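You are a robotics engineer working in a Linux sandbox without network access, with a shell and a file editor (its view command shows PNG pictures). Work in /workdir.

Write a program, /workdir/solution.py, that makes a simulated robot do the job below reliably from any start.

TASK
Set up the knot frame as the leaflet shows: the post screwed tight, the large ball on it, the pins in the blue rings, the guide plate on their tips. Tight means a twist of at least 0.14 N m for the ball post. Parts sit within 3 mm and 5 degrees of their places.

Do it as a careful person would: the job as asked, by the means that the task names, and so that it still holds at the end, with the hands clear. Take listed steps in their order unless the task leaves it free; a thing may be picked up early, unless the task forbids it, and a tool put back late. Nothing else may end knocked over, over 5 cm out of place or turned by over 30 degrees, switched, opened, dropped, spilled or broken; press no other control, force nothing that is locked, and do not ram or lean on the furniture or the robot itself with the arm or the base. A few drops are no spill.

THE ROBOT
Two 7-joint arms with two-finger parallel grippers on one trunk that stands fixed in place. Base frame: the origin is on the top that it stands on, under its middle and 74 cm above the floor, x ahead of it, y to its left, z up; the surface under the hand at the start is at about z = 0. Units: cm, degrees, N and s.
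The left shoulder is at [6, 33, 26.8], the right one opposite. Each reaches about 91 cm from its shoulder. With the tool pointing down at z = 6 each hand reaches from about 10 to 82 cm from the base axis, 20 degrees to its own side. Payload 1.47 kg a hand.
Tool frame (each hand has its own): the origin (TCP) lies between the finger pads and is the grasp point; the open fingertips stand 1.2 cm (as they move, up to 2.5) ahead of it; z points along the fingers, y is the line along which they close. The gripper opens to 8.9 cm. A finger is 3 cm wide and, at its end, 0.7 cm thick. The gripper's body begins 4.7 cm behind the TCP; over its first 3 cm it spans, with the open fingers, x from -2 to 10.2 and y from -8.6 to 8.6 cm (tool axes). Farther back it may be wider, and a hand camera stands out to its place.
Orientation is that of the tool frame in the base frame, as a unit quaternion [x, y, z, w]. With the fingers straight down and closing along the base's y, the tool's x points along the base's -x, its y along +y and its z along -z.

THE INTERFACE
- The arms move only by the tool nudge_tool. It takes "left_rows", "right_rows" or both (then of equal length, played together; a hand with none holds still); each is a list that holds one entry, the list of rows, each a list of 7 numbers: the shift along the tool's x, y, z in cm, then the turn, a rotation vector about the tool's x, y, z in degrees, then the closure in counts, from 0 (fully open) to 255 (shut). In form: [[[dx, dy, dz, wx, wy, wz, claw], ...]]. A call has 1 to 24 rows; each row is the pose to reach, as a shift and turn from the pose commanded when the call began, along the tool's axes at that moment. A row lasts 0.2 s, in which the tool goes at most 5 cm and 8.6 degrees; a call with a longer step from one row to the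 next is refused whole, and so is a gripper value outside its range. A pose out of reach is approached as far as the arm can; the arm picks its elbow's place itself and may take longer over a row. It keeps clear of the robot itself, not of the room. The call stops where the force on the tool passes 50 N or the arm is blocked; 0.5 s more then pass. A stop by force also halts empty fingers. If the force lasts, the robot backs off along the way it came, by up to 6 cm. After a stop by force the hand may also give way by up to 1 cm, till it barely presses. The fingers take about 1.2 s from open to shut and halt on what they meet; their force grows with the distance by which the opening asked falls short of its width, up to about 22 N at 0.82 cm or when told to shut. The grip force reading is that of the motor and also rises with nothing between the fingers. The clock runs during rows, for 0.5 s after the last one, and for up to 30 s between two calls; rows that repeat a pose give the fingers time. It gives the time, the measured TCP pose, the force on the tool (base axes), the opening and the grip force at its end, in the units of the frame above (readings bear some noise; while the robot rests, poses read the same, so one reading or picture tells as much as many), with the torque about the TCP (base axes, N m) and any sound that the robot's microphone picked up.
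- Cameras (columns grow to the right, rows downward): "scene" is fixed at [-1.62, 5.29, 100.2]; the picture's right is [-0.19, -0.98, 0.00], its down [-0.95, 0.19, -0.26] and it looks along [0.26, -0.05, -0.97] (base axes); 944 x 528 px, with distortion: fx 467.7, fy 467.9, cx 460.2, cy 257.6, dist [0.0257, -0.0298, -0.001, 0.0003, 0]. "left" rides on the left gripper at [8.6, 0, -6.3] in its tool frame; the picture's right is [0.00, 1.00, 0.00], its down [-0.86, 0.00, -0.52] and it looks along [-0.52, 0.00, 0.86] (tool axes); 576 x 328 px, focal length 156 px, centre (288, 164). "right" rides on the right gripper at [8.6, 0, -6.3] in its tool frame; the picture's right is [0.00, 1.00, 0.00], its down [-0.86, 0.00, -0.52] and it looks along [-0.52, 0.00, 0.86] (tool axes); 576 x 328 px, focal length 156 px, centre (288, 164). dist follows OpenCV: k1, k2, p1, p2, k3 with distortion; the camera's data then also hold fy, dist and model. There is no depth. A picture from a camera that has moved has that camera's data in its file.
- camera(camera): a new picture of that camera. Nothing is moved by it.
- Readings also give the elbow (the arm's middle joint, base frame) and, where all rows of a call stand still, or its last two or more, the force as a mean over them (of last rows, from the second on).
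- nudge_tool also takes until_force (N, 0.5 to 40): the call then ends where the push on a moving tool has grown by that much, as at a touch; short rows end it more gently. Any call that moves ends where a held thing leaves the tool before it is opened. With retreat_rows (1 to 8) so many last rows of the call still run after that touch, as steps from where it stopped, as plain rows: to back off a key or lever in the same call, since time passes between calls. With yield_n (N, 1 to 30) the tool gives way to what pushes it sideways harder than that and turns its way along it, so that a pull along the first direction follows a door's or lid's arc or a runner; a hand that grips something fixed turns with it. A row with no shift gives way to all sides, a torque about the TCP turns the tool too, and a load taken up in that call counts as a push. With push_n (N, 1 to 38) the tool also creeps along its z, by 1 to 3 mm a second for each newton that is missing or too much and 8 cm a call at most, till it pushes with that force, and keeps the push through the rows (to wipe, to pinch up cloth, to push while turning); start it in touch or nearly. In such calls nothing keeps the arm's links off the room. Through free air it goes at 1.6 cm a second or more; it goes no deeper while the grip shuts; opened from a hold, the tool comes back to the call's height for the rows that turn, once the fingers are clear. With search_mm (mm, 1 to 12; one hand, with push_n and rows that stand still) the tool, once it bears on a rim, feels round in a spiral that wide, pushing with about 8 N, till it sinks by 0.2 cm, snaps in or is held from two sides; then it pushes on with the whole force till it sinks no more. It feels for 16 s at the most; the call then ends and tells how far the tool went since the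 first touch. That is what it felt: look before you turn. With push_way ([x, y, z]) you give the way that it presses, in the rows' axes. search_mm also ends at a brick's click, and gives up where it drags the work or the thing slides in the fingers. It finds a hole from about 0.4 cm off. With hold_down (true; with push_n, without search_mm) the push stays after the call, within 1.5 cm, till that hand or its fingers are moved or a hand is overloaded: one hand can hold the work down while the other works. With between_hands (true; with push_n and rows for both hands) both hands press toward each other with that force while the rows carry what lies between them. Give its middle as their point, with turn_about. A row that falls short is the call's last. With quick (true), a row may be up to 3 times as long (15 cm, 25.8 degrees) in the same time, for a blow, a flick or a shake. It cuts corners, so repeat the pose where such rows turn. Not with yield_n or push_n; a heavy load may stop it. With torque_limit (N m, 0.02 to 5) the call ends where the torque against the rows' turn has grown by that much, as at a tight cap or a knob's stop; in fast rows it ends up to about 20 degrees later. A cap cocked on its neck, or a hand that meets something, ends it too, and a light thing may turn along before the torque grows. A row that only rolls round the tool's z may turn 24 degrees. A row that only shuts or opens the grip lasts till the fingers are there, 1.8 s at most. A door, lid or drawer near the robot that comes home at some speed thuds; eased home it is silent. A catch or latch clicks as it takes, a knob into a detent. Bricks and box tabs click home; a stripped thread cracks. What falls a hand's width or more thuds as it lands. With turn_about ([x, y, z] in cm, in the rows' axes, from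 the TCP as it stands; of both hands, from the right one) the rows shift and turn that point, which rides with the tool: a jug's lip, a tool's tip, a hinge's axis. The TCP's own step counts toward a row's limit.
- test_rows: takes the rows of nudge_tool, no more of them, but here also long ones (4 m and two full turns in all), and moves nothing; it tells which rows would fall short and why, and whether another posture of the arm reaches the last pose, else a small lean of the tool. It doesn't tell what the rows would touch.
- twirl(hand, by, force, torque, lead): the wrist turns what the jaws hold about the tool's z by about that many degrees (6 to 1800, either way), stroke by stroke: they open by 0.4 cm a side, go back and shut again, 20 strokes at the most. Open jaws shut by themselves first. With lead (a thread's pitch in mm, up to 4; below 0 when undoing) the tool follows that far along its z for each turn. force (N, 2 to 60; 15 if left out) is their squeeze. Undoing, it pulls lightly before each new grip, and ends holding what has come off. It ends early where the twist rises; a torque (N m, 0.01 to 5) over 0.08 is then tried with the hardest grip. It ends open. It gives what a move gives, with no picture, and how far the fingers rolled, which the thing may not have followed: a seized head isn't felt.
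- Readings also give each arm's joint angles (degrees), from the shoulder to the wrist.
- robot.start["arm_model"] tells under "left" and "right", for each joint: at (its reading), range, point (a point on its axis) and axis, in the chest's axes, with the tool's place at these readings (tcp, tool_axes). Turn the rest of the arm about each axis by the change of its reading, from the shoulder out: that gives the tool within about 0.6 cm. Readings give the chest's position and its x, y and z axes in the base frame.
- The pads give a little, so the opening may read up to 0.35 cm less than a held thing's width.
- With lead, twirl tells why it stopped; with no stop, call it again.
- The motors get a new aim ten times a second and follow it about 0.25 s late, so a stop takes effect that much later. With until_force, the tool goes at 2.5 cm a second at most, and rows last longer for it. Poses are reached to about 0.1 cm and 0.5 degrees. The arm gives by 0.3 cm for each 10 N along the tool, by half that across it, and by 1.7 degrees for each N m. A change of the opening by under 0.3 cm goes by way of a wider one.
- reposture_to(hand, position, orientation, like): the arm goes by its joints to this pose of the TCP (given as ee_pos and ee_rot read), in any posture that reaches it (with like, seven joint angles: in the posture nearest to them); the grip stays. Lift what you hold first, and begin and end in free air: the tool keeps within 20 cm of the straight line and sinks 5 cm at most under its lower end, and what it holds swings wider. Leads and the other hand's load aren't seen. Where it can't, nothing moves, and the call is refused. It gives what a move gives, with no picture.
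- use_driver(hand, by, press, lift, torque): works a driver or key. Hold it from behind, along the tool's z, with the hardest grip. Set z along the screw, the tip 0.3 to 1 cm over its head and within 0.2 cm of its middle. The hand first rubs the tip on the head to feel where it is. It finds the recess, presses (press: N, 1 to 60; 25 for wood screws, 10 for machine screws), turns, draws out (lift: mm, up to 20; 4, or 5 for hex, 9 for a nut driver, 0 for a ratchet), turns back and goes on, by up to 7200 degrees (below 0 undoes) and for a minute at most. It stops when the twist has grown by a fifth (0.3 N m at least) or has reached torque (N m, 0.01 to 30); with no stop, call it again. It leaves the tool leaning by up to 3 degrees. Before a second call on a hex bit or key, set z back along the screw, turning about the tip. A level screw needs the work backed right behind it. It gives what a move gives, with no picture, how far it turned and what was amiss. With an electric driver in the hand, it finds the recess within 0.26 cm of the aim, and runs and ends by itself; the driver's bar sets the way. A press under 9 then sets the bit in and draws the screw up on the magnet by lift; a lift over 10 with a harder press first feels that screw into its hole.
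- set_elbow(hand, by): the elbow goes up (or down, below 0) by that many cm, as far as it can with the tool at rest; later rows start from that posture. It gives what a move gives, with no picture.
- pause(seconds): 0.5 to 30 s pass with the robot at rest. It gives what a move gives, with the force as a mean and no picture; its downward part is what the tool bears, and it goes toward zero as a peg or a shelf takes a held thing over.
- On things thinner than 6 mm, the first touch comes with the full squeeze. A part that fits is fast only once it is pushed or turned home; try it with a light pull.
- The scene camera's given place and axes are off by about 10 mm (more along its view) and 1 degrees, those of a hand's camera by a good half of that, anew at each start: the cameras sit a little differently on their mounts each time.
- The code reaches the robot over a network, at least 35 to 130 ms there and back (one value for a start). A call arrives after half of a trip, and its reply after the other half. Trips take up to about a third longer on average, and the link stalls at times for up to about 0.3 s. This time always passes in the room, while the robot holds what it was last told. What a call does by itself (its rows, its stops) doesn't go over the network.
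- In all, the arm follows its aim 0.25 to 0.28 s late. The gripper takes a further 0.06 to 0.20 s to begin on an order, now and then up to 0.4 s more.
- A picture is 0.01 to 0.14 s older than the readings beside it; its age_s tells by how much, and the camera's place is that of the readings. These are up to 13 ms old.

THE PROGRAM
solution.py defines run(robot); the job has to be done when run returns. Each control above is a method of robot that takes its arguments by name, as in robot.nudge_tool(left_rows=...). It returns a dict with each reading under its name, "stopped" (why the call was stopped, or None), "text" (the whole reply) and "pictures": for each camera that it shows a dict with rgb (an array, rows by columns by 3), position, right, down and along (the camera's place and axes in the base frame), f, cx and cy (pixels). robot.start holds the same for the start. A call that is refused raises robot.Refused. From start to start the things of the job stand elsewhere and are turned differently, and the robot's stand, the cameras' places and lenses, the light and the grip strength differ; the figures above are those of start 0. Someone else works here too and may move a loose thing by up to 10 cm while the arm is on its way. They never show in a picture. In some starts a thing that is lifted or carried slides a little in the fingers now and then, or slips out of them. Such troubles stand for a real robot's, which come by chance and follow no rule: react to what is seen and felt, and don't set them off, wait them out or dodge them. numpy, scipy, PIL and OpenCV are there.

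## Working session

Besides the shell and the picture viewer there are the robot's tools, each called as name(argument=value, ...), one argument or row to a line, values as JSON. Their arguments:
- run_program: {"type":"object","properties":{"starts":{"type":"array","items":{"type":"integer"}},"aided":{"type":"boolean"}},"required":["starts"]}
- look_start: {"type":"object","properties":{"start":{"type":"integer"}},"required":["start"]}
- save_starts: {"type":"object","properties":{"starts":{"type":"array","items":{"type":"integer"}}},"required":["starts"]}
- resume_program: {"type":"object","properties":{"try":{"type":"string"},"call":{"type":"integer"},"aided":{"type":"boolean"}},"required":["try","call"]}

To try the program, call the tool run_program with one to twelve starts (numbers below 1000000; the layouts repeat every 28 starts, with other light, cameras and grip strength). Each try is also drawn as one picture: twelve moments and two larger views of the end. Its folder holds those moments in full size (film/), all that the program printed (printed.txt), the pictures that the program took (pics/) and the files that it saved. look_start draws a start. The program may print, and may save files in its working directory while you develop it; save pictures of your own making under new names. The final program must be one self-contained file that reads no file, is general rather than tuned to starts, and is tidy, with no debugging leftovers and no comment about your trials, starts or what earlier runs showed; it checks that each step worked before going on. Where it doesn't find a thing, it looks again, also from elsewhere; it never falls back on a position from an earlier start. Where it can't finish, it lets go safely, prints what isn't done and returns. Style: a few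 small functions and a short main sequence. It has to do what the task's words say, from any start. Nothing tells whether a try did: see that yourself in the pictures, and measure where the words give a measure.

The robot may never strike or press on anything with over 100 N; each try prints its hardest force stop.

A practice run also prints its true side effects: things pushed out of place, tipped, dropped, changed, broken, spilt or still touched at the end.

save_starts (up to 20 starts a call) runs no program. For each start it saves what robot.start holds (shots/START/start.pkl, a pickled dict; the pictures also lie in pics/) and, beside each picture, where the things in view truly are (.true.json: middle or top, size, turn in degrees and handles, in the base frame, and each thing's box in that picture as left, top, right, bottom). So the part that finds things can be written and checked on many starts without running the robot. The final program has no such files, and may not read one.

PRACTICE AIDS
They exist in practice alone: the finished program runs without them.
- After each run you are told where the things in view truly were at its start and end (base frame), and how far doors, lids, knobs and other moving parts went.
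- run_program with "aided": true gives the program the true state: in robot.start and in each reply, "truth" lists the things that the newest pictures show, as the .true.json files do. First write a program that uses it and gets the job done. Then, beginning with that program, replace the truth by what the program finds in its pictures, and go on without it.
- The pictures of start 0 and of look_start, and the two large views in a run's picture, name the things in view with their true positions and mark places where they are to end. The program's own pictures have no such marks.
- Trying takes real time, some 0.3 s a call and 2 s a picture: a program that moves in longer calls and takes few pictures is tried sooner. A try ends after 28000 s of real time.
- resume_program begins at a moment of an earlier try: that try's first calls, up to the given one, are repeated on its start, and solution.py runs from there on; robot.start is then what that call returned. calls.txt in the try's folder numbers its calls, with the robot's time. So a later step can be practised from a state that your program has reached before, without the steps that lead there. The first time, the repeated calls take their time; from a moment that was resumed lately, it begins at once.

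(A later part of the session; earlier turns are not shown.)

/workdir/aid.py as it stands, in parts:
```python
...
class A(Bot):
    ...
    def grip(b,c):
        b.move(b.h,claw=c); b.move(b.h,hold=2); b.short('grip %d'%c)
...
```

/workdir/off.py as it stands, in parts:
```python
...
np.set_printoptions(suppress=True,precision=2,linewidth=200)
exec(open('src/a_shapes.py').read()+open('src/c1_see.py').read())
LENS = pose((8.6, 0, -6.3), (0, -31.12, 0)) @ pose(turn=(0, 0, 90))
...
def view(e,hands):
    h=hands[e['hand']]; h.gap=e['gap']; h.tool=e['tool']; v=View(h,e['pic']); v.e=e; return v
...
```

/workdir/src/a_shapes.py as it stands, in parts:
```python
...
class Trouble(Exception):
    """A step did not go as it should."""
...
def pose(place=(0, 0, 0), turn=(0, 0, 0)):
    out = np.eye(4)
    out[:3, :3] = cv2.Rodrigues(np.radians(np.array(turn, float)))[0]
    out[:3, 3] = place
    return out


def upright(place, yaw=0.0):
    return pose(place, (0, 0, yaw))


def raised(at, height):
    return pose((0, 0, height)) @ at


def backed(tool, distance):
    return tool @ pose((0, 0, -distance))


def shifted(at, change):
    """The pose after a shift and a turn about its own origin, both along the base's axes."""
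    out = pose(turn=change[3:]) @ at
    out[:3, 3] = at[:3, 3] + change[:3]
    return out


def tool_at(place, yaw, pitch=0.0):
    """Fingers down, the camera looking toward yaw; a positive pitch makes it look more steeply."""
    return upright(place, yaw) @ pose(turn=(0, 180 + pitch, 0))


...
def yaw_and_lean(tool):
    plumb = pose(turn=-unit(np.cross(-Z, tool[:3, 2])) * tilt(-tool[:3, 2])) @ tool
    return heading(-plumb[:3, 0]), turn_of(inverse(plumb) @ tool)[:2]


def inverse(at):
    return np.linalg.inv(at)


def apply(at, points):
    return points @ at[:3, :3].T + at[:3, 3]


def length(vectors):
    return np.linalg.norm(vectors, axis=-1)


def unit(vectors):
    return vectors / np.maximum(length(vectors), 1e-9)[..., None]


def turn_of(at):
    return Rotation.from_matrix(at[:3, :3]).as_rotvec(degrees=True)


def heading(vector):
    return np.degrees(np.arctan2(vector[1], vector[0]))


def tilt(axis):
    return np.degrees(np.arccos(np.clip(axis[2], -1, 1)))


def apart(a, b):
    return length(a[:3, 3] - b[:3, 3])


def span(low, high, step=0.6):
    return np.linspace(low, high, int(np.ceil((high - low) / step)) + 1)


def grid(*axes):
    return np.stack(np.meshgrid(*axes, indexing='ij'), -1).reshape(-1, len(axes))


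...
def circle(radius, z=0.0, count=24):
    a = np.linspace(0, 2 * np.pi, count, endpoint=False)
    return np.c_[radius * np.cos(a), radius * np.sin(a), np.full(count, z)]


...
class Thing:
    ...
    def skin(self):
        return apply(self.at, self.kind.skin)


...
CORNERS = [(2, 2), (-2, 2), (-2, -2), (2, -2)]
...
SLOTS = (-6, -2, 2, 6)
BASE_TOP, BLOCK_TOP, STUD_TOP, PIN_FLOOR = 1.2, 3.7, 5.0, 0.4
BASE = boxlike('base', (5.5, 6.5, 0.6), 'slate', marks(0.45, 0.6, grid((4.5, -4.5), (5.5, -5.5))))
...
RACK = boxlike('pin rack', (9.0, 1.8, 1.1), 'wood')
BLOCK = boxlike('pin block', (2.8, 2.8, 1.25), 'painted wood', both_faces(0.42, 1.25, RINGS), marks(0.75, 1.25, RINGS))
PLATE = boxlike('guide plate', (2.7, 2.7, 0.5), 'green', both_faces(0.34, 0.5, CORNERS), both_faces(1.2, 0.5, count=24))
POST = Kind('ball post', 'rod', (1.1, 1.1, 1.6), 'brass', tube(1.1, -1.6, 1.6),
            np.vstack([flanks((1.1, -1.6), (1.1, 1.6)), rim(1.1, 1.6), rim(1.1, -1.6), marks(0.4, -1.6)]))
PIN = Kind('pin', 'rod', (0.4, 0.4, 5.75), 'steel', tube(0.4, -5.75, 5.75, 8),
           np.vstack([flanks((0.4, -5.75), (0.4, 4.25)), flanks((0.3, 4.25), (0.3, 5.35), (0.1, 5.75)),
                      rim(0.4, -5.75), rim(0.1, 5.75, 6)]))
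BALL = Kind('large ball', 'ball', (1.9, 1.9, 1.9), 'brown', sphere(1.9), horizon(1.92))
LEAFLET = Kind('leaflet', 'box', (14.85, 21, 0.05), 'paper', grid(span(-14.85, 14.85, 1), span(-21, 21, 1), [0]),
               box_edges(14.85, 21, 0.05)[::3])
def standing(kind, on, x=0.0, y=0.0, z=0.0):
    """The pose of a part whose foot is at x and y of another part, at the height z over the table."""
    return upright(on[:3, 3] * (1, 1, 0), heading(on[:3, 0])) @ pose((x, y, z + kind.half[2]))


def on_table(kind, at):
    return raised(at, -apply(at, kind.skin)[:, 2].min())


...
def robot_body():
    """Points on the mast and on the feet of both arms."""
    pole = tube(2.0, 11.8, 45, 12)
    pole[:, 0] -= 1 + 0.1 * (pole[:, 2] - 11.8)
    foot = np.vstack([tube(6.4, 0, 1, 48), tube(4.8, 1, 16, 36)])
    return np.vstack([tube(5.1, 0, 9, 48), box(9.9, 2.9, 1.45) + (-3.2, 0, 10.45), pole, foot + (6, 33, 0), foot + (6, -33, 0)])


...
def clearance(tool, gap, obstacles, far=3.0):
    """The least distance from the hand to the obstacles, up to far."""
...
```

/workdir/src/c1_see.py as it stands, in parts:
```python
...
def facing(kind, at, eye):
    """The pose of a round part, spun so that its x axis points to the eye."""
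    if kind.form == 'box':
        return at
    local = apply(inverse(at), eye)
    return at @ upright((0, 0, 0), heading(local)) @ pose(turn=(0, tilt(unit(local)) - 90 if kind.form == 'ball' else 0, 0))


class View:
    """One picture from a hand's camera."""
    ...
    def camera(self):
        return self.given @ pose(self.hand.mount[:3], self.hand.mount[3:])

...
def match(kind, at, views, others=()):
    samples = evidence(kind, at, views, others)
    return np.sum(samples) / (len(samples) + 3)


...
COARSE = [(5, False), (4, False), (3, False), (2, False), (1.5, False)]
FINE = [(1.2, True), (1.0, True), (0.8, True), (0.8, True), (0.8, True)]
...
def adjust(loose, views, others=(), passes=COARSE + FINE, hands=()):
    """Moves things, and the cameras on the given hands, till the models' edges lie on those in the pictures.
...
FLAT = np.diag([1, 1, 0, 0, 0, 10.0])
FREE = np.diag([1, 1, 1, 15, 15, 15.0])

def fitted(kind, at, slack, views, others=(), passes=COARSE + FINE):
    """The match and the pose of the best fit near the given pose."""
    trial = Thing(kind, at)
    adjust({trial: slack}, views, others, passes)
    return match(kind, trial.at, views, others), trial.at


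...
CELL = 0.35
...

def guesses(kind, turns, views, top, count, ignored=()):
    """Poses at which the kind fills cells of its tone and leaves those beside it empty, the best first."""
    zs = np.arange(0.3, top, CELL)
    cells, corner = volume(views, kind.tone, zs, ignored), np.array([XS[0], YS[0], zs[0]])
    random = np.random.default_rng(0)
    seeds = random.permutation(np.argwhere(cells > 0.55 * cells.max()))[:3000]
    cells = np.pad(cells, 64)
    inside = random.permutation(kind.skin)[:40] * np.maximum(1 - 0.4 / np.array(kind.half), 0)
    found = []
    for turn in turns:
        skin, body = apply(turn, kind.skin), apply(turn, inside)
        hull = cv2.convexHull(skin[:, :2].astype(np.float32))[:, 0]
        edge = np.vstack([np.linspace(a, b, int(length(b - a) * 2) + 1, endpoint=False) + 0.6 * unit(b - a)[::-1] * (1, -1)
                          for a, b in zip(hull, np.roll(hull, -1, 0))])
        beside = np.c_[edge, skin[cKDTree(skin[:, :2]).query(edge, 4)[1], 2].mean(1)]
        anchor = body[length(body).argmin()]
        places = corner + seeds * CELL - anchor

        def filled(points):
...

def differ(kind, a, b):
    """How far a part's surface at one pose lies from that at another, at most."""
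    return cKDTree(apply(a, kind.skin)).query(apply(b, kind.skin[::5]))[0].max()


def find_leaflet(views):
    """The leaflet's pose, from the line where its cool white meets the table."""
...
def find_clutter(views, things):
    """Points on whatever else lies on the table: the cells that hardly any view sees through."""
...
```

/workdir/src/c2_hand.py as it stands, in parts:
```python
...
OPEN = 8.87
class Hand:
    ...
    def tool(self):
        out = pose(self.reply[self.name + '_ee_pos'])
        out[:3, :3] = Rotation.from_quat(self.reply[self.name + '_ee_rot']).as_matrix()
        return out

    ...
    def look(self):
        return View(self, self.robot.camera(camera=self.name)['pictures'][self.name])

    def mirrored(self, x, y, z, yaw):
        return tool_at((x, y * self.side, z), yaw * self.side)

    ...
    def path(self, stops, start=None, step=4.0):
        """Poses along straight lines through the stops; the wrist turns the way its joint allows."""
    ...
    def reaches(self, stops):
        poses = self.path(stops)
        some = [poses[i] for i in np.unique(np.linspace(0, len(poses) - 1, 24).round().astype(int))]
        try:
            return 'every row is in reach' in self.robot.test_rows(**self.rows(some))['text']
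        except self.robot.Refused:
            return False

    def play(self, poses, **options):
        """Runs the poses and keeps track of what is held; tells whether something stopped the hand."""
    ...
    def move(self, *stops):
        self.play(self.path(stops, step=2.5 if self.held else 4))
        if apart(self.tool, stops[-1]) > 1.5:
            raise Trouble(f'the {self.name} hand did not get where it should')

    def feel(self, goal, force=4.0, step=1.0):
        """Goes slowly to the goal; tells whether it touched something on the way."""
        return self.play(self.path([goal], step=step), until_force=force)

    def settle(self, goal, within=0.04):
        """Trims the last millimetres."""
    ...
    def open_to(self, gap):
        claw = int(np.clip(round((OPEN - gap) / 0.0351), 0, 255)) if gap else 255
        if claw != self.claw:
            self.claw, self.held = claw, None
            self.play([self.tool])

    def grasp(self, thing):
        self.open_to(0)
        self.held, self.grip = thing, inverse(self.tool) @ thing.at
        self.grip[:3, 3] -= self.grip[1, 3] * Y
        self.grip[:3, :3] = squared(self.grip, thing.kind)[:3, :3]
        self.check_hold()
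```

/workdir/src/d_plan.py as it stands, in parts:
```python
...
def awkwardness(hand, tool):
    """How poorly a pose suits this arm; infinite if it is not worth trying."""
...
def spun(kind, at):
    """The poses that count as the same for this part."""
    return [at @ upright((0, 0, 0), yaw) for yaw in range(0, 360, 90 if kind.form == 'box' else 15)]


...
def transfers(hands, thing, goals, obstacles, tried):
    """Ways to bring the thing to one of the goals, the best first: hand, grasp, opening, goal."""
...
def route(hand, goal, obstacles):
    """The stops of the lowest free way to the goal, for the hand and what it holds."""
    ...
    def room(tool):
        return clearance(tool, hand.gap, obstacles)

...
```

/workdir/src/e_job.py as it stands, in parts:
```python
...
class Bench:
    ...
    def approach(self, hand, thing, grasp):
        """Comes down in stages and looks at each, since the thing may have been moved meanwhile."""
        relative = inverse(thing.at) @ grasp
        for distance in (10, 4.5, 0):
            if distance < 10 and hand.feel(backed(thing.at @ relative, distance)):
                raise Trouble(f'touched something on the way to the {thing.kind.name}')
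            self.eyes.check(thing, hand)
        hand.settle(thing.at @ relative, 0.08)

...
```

```bash
cd /workdir && python3 - <<'E'
s=open('src/c1_see.py').read()
s=s.replace('''def fitted(kind, at, slack, views, others=(), passes=COARSE + FINE):
    """The match and the pose of the best fit near the given pose."""
    trial = Thing(kind, at)
    adjust({trial: slack}, views, others, passes)
    return match(kind, trial.at, views, others), trial.at
''','''def fitted(kind, at, slack, views, others=()):
    """The match and the pose of the best fit near the given pose."""
    trial = Thing(kind, at)
    adjust({trial: slack}, views, others, COARSE[3 * (kind is PIN):] + FINE)
    return match(kind, trial.at, views, others), trial.at


def resting(kind, at, views, others):
    """The best fit near a guess; lying flat on the table wins if it fits about as well."""
    score, at = fitted(kind, at, FREE / 2, views, others)
    at = facing(kind, at, at[:3, 3] + Z)
    up = max(np.vstack([at[:3, :3].T, -at[:3, :3].T]), key=lambda axis: axis[2])
    level = on_table(kind, shifted(at, np.r_[0, 0, 0, unit(np.cross(up, Z)) * tilt(up)]))
    flat = fitted(kind, level, FLAT, views, others)
    return flat if flat[0] > score - 0.06 else (score, at)
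''')
s=s.replace('''def guesses(kind, turns, views, top, count, ignored=()):
    """Poses at which the kind fills cells of its tone and leaves those beside it empty, the best first."""
    zs = np.arange(0.3, top, CELL)
''','''def turns(kind, leans):
    for lean in leans:
        whole = 180 if lean % 90 == 0 else 360
        step = whole if kind.form != 'box' and lean == 0 else min(15, 25 / max(kind.half))
        yield from (upright((0, 0, 0), yaw) @ pose(turn=(0, lean, 0)) for yaw in np.arange(0, whole, step))


def guesses(kind, leans, views, ignored=(), count=6):
    """Poses at which the kind fills cells of its tone and leaves those beside it empty, the best first."""
    zs = np.arange(0.3, 14 if any(leans) else 2 * kind.half[2] + 2, CELL)
''').replace("    for turn in turns:\n","    for turn in turns(kind, leans):\n")
s=s.replace('''def differ(''','''def right_way_up(kind, at, views, others):
    return at


def differ(''')
open('src/c1_see.py','w').write(s)
s=open('src/c2_hand.py').read()
s=s.replace('''    def grasp(self, thing):''','''    def twirl(self):
        """Screws in what is between the fingers; tells whether it has come tight."""
        self.reply, self.claw = self.robot.twirl(hand=self.name, by=1800, force=15, torque=0.2, lead=1.25), None
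        return 'torque' in str(self.reply['stopped'])

    def grasp(self, thing):''')
open('src/c2_hand.py','w').write(s)
E
cat > src/e_bench.py <<'E'


# ---------------------------------------------------------------- the bench

class Bench:
    """The hands, and what they have seen of the table."""

    def __init__(self, robot):
        self.hands = [Hand(robot, 'left'), Hand(robot, 'right')]
        self.fixtures = self.base, self.rack, self.leaflet = Thing(BASE), Thing(RACK), Thing(LEAFLET)
        self.block, self.post, self.ball, self.plate = Thing(BLOCK), Thing(POST), Thing(BALL), Thing(PLATE)
        self.pins = [Thing(PIN) for _ in SLOTS]
        self.parts = [self.block, self.post, self.ball, self.plate, *self.pins]
        self.clutter = robot_body()
        self.tried = []                 # the grasps tried so far
        self.surveyed = self.tight = False

    def known(self, *without):
        return [thing for thing in (*self.fixtures, *self.parts) if not thing.lost and thing not in without]

    def obstacles(self, *without):
        return np.vstack([self.clutter, *(thing.skin for thing in self.known(*without))])

    def seats(self, kind):
        """Where the leaflet shows parts of this kind."""
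        if kind is PIN:
            return [standing(PIN, self.block.at, *corner, BASE_TOP) for corner in CORNERS]
        on = self.block if kind is PLATE else self.base
        return [standing(kind, on.at, z={BLOCK: BASE_TOP, POST: BLOCK_TOP, BALL: 6.7, PLATE: 11.2}[kind])]

    def slots(self):
        return [standing(PIN, self.rack.at, x, 0, PIN_FLOOR) for x in SLOTS]

    def vacant(self, places):
        return [at for at in places if all(pin.lost or apart(pin.at, at) > 1 for pin in self.pins)]

    def seated(self, part):
        if part.lost or (part is not self.block and not self.seated(self.block)):
            return False
        return (part is self.ball or tilt(part.at[:3, 2]) < 5) and any(apart(part.at, at) < 0.3 for at in self.seats(part.kind))


def park(bench, hand):
    if not hand.parked:
        if hand.tool[2, 3] < 30:
            travel(bench, hand, hand.mirrored(30, 22, 34, 150))
        hand.move(hand.mirrored(40, 38, 35, 170), hand.mirrored(27, 69, 35, 200))
        hand.parked = True


def take_turn(bench, hand):
    """Makes this hand the one that works; the other waits far to its side."""
    park(bench, bench.hands[hand is bench.hands[0]])
    if hand.parked:
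        hand.move(hand.mirrored(40, 38, 35, 170), hand.mirrored(30, 18, 32, 150))


def hand_for(bench, place):
    """Brings in the hand that works best at this place."""
    hand = min(bench.hands, key=lambda h: awkwardness(h, tool_at(place, heading(h.shoulder - place))) + h.parked)
    take_turn(bench, hand)
    return hand


def travel(bench, hand, goal):
    hand.move(*route(hand, goal, bench.obstacles(hand.held)))


# ---------------------------------------------------------------- looking

SEEN, FOUND = 0.3, 0.5                  # the match that confirms a thing's place, and the match that finds it
OVERVIEW = [(34, 20, 32, 20), (26, 26, 32, 160), (20, 9, 30, 215)]
LEANS = {BALL: (0, 90), POST: (0, 45, 90), BLOCK: (0, 30, 60, 90), PLATE: (0, 25, 50, 75), PIN: (90, 83, 76, 68, 58, 45, 30, 15, 0)}


def orbit(bench, hand, place):
    """Views from three sides, with the tool at this place or as near to it as there is room."""
    views, obstacles = [], bench.obstacles()
    inward = unit((26, 0, 0) - place * (1, 1, 0))
    for roll in sorted((70, 180, 290), reverse=bool(hand.roll(hand.tool) > 180)):
        for shift, rise in ((0, 0), (0, 4), (4, 4), (8, 8), (14, 12)):
            spot = place + shift * inward + rise * Z
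            goal = tool_at(spot, heading(spot - hand.shoulder) + roll) @ pose((2, 0, 0))
            if awkwardness(hand, goal) < 4 and clearance(goal, OPEN, obstacles) > 1.8 and hand.reaches([goal]):
                travel(bench, hand, goal)
                hand.open_to(OPEN)
                views.append(hand.look())
                break
    if not views:
        raise Trouble('there is no room to look')
    return views


def locate(bench, thing, views, leans):
    """Takes the best fit in these views as the thing's pose, if it is good enough."""
    kind, known = thing.kind, bench.known(thing)
    ignored = [other for other in known if other not in (bench.base, bench.block)]
    taken = cKDTree(bench.obstacles(thing))
    fits = [resting(kind, at, views, known) for at in guesses(kind, leans, views, ignored)]
    fits = [(score, at) for score, at in fits if np.median(taken.query(apply(at, kind.skin[::3]))[0]) > 0.3]
    if kind is PIN and bench.seated(bench.block):
        fits += [(match(PIN, at, views, known) * 1.2, at) for at in bench.vacant(bench.seats(PIN) + bench.slots())]
    score, at = max(fits, key=lambda fit: fit[0], default=(0, None))
    if score > FOUND:
        thing.at, thing.lost = right_way_up(kind, at, views, known), False
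    return score > FOUND


def confirm(bench, thing, views, slack=FLAT):
    """Trims the thing's pose; marks it as lost if it is not where it was."""
    if thing.kind is PIN and thing.at[2, 2] > 0.999:
        slack = slack * 0
    score, at = fitted(thing.kind, thing.at, slack, views, bench.known(thing))
    thing.lost = score < SEEN or apart(at, thing.at) > 1.6
    if not thing.lost:
        thing.at = at
    return not thing.lost


def search(bench, thing):
    """Looks for a thing round where it was last, then over the whole table, and then at it from near by."""
    last = [] if thing.at is None else [thing.at[:3, 3] * (1, 1, 0)]
    for place in last + list(grid((25, 12, 38), (0, 22, -22), [0])):
        if locate(bench, thing, orbit(bench, hand_for(bench, place), place + 22 * Z), LEANS[thing.kind]):
            place = np.r_[thing.at[:2, 3], thing.skin[:, 2].max() + 6]
            views, thing.lost = orbit(bench, hand_for(bench, place), place), True
            if locate(bench, thing, views, LEANS[thing.kind]):
                return
    raise Trouble(f'the {thing.kind.name} is nowhere to be seen')


def find_fixtures(bench, views):
    for fixture in bench.base, bench.rack:
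        fixture.at, fixture.lost = on_table(fixture.kind, guesses(fixture.kind, (0,), views)[0]), False
    bench.leaflet.at, bench.leaflet.lost = find_leaflet(views)[1], False
    for pin, slot in zip(bench.pins, bench.slots()):
        pin.at, pin.lost = slot, False


def survey(bench):
    """Finds everything on the table, and how each camera sits on its hand."""
    for hand in sorted(bench.hands, key=lambda h: h.side * h.tool[1, 3]):
        if not hand.parked:
            hand.move(raised(hand.tool, max(0, 33 - hand.tool[2, 3])), hand.mirrored(40, 36, 35, 40))
    views = []
    for hand in bench.hands:
        take_turn(bench, hand)
        hand.mount = np.zeros(6)
        for stop in OVERVIEW:
            hand.move(hand.mirrored(*stop))
            views.append(hand.look())
        if hand is bench.hands[0]:
            find_fixtures(bench, views)
        views += orbit(bench, hand, raised(bench.base.at, 11)[:3, 3])
        adjust({bench.base: FLAT}, views, bench.known(), [(8, False), (6, False)] + COARSE, {view.hand for view in views})
    find_fixtures(bench, views)
    loose = [part for part in bench.parts[:4] if locate(bench, part, views, (0,))]
    adjust({thing: FLAT for thing in (bench.base, bench.rack, *loose)}, views, bench.known(), COARSE + FINE + FINE, bench.hands)
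    for fixture in bench.base, bench.rack:
        if match(fixture.kind, fixture.at, views, bench.known(fixture)) < FOUND:
            bench.hands.reverse()
            raise Trouble(f'the {fixture.kind.name} is nowhere to be seen')
    for pin, slot in zip(bench.pins, bench.slots()):
        pin.at = slot
    for part in bench.parts:
        if part.lost:
            search(bench, part)
    bench.clutter, bench.surveyed = np.vstack([robot_body(), find_clutter(views, bench.known())]), True


def take_stock(bench):
    """Looks at what is built so far, and for whatever has gone astray."""
    if not bench.surveyed:
        return survey(bench)
    built = [part for part in bench.known(*bench.fixtures) if length((part.at - bench.base.at)[:2, 3]) < 3.5]
    if built:
        place = np.r_[bench.base.at[:2, 3], max(part.skin[:, 2].max() for part in built) + 4.5]
        views = orbit(bench, hand_for(bench, place), place)
        for part in built:
            if not (bench.tight and part in (bench.block, bench.post) and bench.seated(part)):
                confirm(bench, part, views, FREE / 3)
    for part in bench.parts:
        if part.lost:
            search(bench, part)
E
cat > src/f_job.py <<'E'


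# ---------------------------------------------------------------- handling

PECKS = np.vstack([np.zeros(3), circle(0.13, count=6), circle(0.25, count=12), circle(0.38, count=18)])


def approach(bench, hand, thing, grasp, gap):
    """Comes down in stages and looks at each, since the thing may have been moved meanwhile."""
    relative = inverse(thing.at) @ grasp
    travel(bench, hand, backed(grasp, 10))
    hand.open_to(gap)
    for distance in (10, 4.5, 0):
        goal = backed(thing.at @ relative, distance)
        if distance < 10 and hand.feel(goal) and apart(hand.tool, goal) > 0.3:
            thing.lost = True
            raise Trouble(f'something is in the way to the {thing.kind.name}')
        if not confirm(bench, thing, [hand.look()]):
            raise Trouble(f'the {thing.kind.name} is no longer where it was')
    hand.settle(thing.at @ relative, 0.06)


def pick(bench, thing, goals):
    """Takes the thing with a grip that suits one of the goals; gives the hand and that goal, if there is such a grip."""
    ways, refused = transfers(bench.hands, thing, goals, bench.obstacles(thing), bench.tried), []
    for hand, grasp, gap, goal in sorted(ways, key=lambda way: way[0] is not ways[0][0]):
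        if any(hand is other and grasp is at for other, at in refused):
            continue
        take_turn(bench, hand)
        down, end = [backed(grasp, 10), grasp], goal @ inverse(thing.at) @ grasp
        if not hand.reaches(down):
            refused.append((hand, grasp))
        elif hand.reaches([*down, raised(grasp, 10), raised(end, 10), end]):
            bench.tried.append((hand, grasp))
            approach(bench, hand, thing, grasp, gap)
            hand.grasp(thing)
            return hand, goal


def look_at_grip(bench, hand):
    """Sees how far the held part has slid or swung in the fingers. A pin is left to the touch."""
    thing, views, others = hand.held, [hand.look()], bench.known(hand.held)
    at = max((raised(thing.at, -slide) for slide in span(0, 2, 0.2)), key=lambda at: match(thing.kind, at, views, others))
    slack = np.diag([0.04, 0.04, 0.4, 0, 0, 0])
    slack[3:, 3] = 1.5 * hand.tool[:3, 1]
    score, at = fitted(thing.kind, at, slack, views, others)
    if score > SEEN and thing.kind is not PIN:
        thing.at, hand.grip = at, inverse(hand.tool) @ at


def ease_in(hand, goal, depth):
    """Feels the held part down to the goal. Where it bears on the rim, it is tried again a little to the side."""
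    target, above = goal @ inverse(hand.grip), depth + 0.3

    def height():
        return (hand.tool - target)[2, 3]

    if hand.feel(raised(target, above), 3, 0.3):
        above = height() + 0.3
        hand.play([raised(hand.tool, 0.3)])
    for aim in (pose(offset) @ target for offset in PECKS):
        if hand.feel(raised(aim, above), 4, 0.1):
            return                      # held from the sides, so it is in
        hand.settle(raised(aim, above))
        if not hand.feel(raised(aim, -0.15), 3, 0.15) or height() < max(depth - 0.45, 0.4) or not depth:
            return
        above = height() + 0.3
        hand.play([raised(hand.tool, 0.3)])
    raise Trouble(f'the {hand.held.kind.name} does not go in')


def deliver(bench, hand, goal, depth):
    """Carries the held part to the goal and lets it go there."""
    if hand.feel(raised(hand.tool, 2), 10):
        raise Trouble(f'the {hand.held.kind.name} is caught')
    for _ in range(2):
        look_at_grip(bench, hand)
        travel(bench, hand, raised(goal, depth + 2.5) @ inverse(hand.grip))
    ease_in(hand, goal, depth)
    let_go(hand)


def let_go(hand):
    hand.open_to(min(OPEN, hand.gap + 1.1))
    hand.play(hand.path([backed(hand.tool, 5)]))


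def put(bench, thing, places, rim=0.0, early=0.0):
    """Moves a part to one of these places, unless no grip allows it.

    The part can catch as high as rim over its place, and is let go as high as early over it.
    """
    goals = [goal for at in places for goal in spun(thing.kind, raised(at, early))]
    way = goals and pick(bench, thing, goals)
    if way:
        deliver(bench, *way, rim - early)
        thing.at = raised(way[1], -early * (thing.kind is PIN))
    return bool(way)


def clearings(bench, thing, leans):
    """Poses for a part, at these leans, where the table has the most room."""
    kind, taken = thing.kind, cKDTree(bench.obstacles(thing)[:, :2])
    spots = grid(span(16, 36, 1), span(-22, 22, 1), [0])
    spot = spots[np.argmax(taken.query(spots[:, :2])[0] - 0.15 * length(spots - bench.base.at[:3, 3]))]
    poses = (on_table(kind, upright(spot, yaw) @ lean) for lean in leans for yaw in range(0, 360, 20))
    return [at for at in poses if taken.query(apply(at, kind.skin[::3])[:, :2])[0].min() > 1]


def bring(bench, thing, places, rim=0.0, early=0.0):
    """Moves a part to one of these places or, where no grip allows that, to where it is easier to take."""
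    stood = (bench.vacant(bench.slots()), 1.8, 0.5) if thing.kind is PIN else (clearings(bench, thing, [pose()]),)
    laid = clearings(bench, thing, [pose(turn=(0, 90, 0))]),
    if not any(put(bench, thing, *target) for target in ((places, rim, early), stood, laid)):
        raise Trouble(f'there is no way to grip the {thing.kind.name}')


def free_hands(bench):
    """Sets down what a hand still holds, and takes the fingers away."""
    for hand in bench.hands:
        if hand.held:
            thing = hand.held
            goals = clearings(bench, thing, [pose(turn=turn_of(thing.at))])
            goal = min(goals, key=lambda at: awkwardness(hand, at @ inverse(hand.grip)))
            deliver(bench, hand, goal, 0)
            thing.lost = True
        elif not hand.parked:
            let_go(hand)


# ---------------------------------------------------------------- the steps

def seat_block(bench):
    for part in bench.known(*bench.fixtures, bench.block):
        if (abs(apply(inverse(bench.base.at), part.skin)[:, :2]) < 4.5).all(1).any():
            return bring(bench, part, [])
    bring(bench, bench.block, bench.seats(BLOCK), STUD_TOP - BASE_TOP)


def screw_post(bench):
    seat = bench.seats(POST)[0]
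    if apart(bench.post.at, seat) > 0.9 or tilt(bench.post.at[:3, 2]) > 20:
        return bring(bench, bench.post, [seat], STUD_TOP - BLOCK_TOP, 0.5)
    place = raised(seat, 2.4)[:3, 3]
    hand = hand_for(bench, place)
    approach(bench, hand, bench.post, tool_at(place, heading(hand.shoulder - place)), 3.6)
    bench.tight = any(hand.twirl() for _ in range(3))
    let_go(hand)


def seat_ball(bench):
    bring(bench, bench.ball, bench.seats(BALL))


def seat_pin(bench):
    pin = min((pin for pin in bench.pins if not bench.seated(pin)), key=lambda pin: apart(pin.at, bench.base.at))
    corners = sorted(bench.vacant(bench.seats(PIN)), key=lambda at: at[0, 3])
    bring(bench, pin, corners[:1] if pin.at[2, 2] > 0.9 else corners, BLOCK_TOP - BASE_TOP, 1.2)


def seat_plate(bench):
    bring(bench, bench.plate, bench.seats(PLATE), 1.5)


def open_steps(bench):
    """The leaflet's steps that are not done yet, in its order."""
    steps = [('the pin block in its nest', seat_block, bench.seated(bench.block)),
             ('the post screwed tight', screw_post, bench.seated(bench.post) and bench.tight),
             ('the large ball on the post', seat_ball, bench.seated(bench.ball)),
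             ('the pins in the blue rings', seat_pin, all(map(bench.seated, bench.pins))),
             ('the guide plate on their tips', seat_plate, bench.seated(bench.plate))]
    return {name: step for name, step, done in steps if not done}


def run(robot):
    bench, troubles = Bench(robot), []

    def attempt(action, *args):
        try:
            action(bench, *args)
            return True
        except (Trouble, robot.Refused) as trouble:
            print('Trouble:', trouble)
            troubles.append(str(trouble))
            return False

    for _ in range(40):
        looked = attempt(take_stock)
        steps = list(open_steps(bench).values())
        if (looked and not steps) or max(map(troubles.count, troubles), default=0) > 4:
            break
        if not (looked and attempt(steps[0])):
            attempt(free_hands)
    for hand in bench.hands:
        attempt(park, hand)
    for name in open_steps(bench):
        print('Not done:', name)
E
rm src/e_job.py
cat > src/z_debug.py <<'E'


# ---- development only
import pickle, sys, time, traceback
NAMES={BLOCK:'pin block',POST:'ball post',BALL:'large core ball',PLATE:'guide plate',PIN:'frame pin'}
class D: truth=[]; seen=[]; bench=None; log=None; T0=time.time(); n=0; hook=None; base=None
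def say(*a):
    t=max(h.reply['t'] for h in D.bench.hands); print(f'[{t:.0f} v{D.n}]',*a)
def r2(v): return ' '.join(f'{x:.2f}' for x in v)
def true_of(thing):
    if thing.kind in(BASE,RACK):
        if D.base is None: return None
        return dict(centre=D.base+((-12.03,6.95,.6) if thing.kind is BASE else (-8.5,-9.1,1.1)),yaw=0 if thing.kind is BASE else -28,tilt=0)
    c=[t for t in D.seen if t['name']==NAMES.get(thing.kind)]
    return min(c,key=lambda t:length(t['centre']-thing.at[:3,3])) if c and thing.at is not None else None
def err(thing):
    t=true_of(thing)
    if t is None: return ''
    s='err '+r2(thing.at[:3,3]-t['centre'])
    if thing.kind.form=='box' and t['tilt']<5: s+=f" yaw {(heading(thing.at[:3,0])-t['yaw']+45)%90-45:.1f}"
    if thing.kind is not BALL and (t['tilt']>1 or tilt(thing.at[:3,2])>1): s+=f" tilt {tilt(thing.at[:3,2]):.1f}/{t['tilt']}"
    if thing.kind.form=='rod' and t['tilt']>10: s+=f" head {heading(thing.at[:3,2]):.0f}/{t['yaw']}"
    return s
def _wrap():
    G=globals()
    def wrap(owner,name):
        def deco(f):
            old=G[name] if owner is None else getattr(owner,name)
            new=lambda *a,**k:f(old,*a,**k)
            G.__setitem__(name,new) if owner is None else setattr(owner,name,new)
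        return deco
    @wrap(Bench,'__init__')
    def _(old,s,robot): old(s,robot); D.bench=s; D.log=open('log.pkls','wb')
    @wrap(Hand,'look')
    def _(old,s):
        r=s.robot.camera(camera=s.name); pic=r['pictures'][s.name]; v=View(s,pic)
        D.truth=r.get('truth',[]); names={t['name'] for t in D.truth}
        D.seen=[t for t in D.seen if t['name'] not in names or (t['name']=='frame pin' and D.n-t['n']<3)]+[dict(t,n=D.n) for t in D.truth]
        for t in D.truth:
            if t['name']=='small core ball' and D.base is None: D.base=np.array(t['centre'])*(1,1,0)
        p={k:x for k,x in pic.items() if k!='rgb'}; p['png']=cv2.imencode('.png',pic['rgb'])[1]; b=D.bench
        pickle.dump(dict(tag=' '.join(f.name for f in traceback.extract_stack()[-7:-2] if f.name[0] not in '_<'),hand=s.name,pic=p,truth=D.truth,tool=s.tool,gap=s.gap,t=s.reply['t'],holder=s.holder,mount=s.mount,
            belief=[(t.kind.name,t.at,t.lost) for t in(*b.fixtures,*b.parts)],clutter=b.clutter.astype(np.float16) if b.surveyed and D.n<18 else None),D.log); D.log.flush(); D.n+=1
        return v
    @wrap(Hand,'play')
    def _(old,s,poses,**o):
        try: r=old(s,poses,**o)
        except Trouble: say('    lost at',r2(s.tool[:3,3]),'gap',s.gap,str(s.reply['stopped'])[14:70]); raise
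        if r: say('    stop',r2(s.tool[:3,3]),'aim',r2(poses[-1][:3,3]),'F',s.reply[s.name+'_ft_force'],'gap',s.gap,'' if 'as was asked' in s.reply['stopped'] else s.reply['stopped'][:140])
        elif apart(s.tool,poses[-1])>1: say('    SHORT',s.name,r2(s.tool[:3,3]),'aim',r2(poses[-1][:3,3]))
        return r
    @wrap(Hand,'reaches')
    def _(old,s,stops):
        r=old(s,stops)
        if not r: y,l=yaw_and_lean(stops[-1]); say('    unreachable',s.name,len(stops),r2(stops[-1][:3,3]),round(y),l.round())
        return r
    @wrap(Hand,'twirl')
    def _(old,s):
        r=old(s); say('  twirl',r,str(s.reply['stopped'])[:200]); return r
    @wrap(None,'approach')
    def _(old,b,h,t,g,gap):
        y,l=yaw_and_lean(g); say(f"PICK {t.kind.name} at {r2(t.at[:3,3])} {h.name} yaw {y:.0f} lean {l[0]:.0f},{l[1]:.0f} open {gap:.1f} room {clearance(g,gap,b.obstacles(t)):.1f} real {time.time()-D.T0:.0f}")
        old(b,h,t,g,gap)
    @wrap(None,'ease_in')
    def _(old,h,goal,depth):
        y,l=yaw_and_lean(goal@inverse(h.grip)); say(f"  ease to {r2(goal[:3,3])} yaw {y:.0f} lean {l[0]:.0f},{l[1]:.0f}"); old(h,goal,depth); say('  ends',r2((h.held.at-goal)[:3,3]))
    @wrap(None,'fitted')
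    def _(old,*a,**k):
        r=old(*a,**k); D.score=r[0]; return r
    @wrap(None,'confirm')
    def _(old,b,t,views,*a):
        at=t.at; r=old(b,t,views,*a)
        if not(r and t.kind is PIN and t.at[2,2]>.999 and D.score>.5): say(f'  confirm{len(views)} {t.kind.name} {D.score:.2f} {"moved %.2f"%apart(at,t.at) if r else "LOST"}',err(t))
        return r
    @wrap(None,'look_at_grip')
    def _(old,b,h):
        at=h.held.at; old(b,h); say(f'  grip {D.score:.2f} change',r2((h.held.at-at)[:3,3]),err(h.held))
        if D.hook: D.hook(b,h)
    @wrap(None,'resting')
    def _(old,*a):
        r=old(*a); D.fits.append(round(float(r[0]),2)); return r
    @wrap(None,'locate')
    def _(old,b,t,views,leans):
        D.fits=[]; t0=time.time(); r=old(b,t,views,leans); say(f'  locate {t.kind.name}',r,D.fits,r2(t.at[:3,3]) if r else '',f'tilt {tilt(t.at[:3,2]):.0f}' if r else '',err(t),f'{time.time()-t0:.1f}s'); return r
    @wrap(None,'survey')
    def _(old,b):
        old(b); say('SURVEY',*[r2(h.mount)+' |' for h in b.hands])
        for t in b.known(b.leaflet): print('      ',t.kind.name,r2(t.at[:3,3]),err(t))
    @wrap(None,'run')
    def _(old,robot):
        np.set_printoptions(suppress=True); out=sys.stdout; sys.stdout=open('dbg.txt','w',buffering=1)
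        try: G.get('scenario',old)(robot)
        except Exception: traceback.print_exc(file=sys.stdout); raise
        finally: print('real',round(time.time()-D.T0)); sys.stdout=out
_wrap()
E
cat > build.sh <<'E'
#!/bin/sh
# build.sh final | dev [scenario file]
cd /workdir
cat src/a_shapes.py src/c1_see.py src/c2_hand.py src/d_plan.py src/e_bench.py src/f_job.py > solution.py
[ "$1" = dev ] && cat src/z_debug.py $2 >> solution.py
python3 -c "import solution"
E
./build.sh dev && wc -l solution.py
```

```text
1303 solution.py
```

run_program(
  starts=[0],
  aided=true,
)

```text
start 0: the program ran to its end; ended at 1155 s after 660 calls; force stops 0; side effects: none; picture: runs/014_start0/film.png
truly, at the start (base frame, cm): pin block middle [12.5, -6.1, 1.3], turned 179.0 degrees; large core ball middle [31.6, 15.1, 1.9], turned 17.0 degrees; frame pin middle [21.5, -9.2, 6.2], turned 90.0 degrees; frame pin middle [25.0, -11.1, 6.2], turned 90.0 degrees; frame pin middle [28.6, -12.9, 6.2], turned 90.0 degrees; frame pin middle [32.1, -14.8, 6.2], turned 90.0 degrees; guide plate middle [10.8, 10.8, 0.5], turned 112.0 degrees; ball post middle [21.6, -17.6, 1.6], turned -79.0 degrees; knot frame leaflet middle [53.9, -1.8, 13.3], turned -90.0 degrees; small core ball middle [35.3, -2.9, 2.1], turned 90.0 degrees; spindle cap middle [38.8, 34.0, 0.9], turned -90.0 degrees; thumb nut middle [32.8, 35.0, 0.8], turned -90.0 degrees; red buckle tongue middle [22.9, 32.2, 0.7], turned -10.0 degrees; short post middle [32.1, 43.7, 3.1], turned 96.0 degrees; green bobbin middle [40.3, 48.5, 2.2], turned 90.0 degrees
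truly, at the end (base frame, cm): pin block middle [23.3, 4.0, 2.5], turned 90.0 degrees; large core ball middle [23.3, 4.0, 8.6], turned 49.0 degrees; frame pin middle [21.3, 6.0, 7.0], turned 78.0 degrees; frame pin middle [21.3, 2.0, 7.0], turned 34.0 degrees; frame pin middle [25.3, 6.0, 7.0], turned 122.0 degrees; frame pin middle [25.3, 2.0, 7.0], turned 89.0 degrees; guide plate middle [23.3, 4.0, 11.7], turned 90.0 degrees; ball post middle [23.3, 4.0, 5.3], turned -72.0 degrees; bobbin spindle middle [39.8, 62.6, 4.2], turned 90.0 degrees; long post middle [32.0, 78.5, 3.1], turned -95.0 degrees; cuff loom bed middle [25.4, 60.0, 2.1], turned -90.0 degrees; orange bobbin middle [40.3, 71.5, 2.2], turned 90.0 degrees; bobbin spindle middle [39.8, 57.4, 4.2], turned 90.0 degrees; green bobbin middle [40.3, 48.5, 2.2], turned 90.0 degrees; cuff loom leaflet middle [58.6, 60.0, 13.3], turned -90.0 degrees; short post middle [32.1, 43.7, 3.1], turned 96.0 degrees
```

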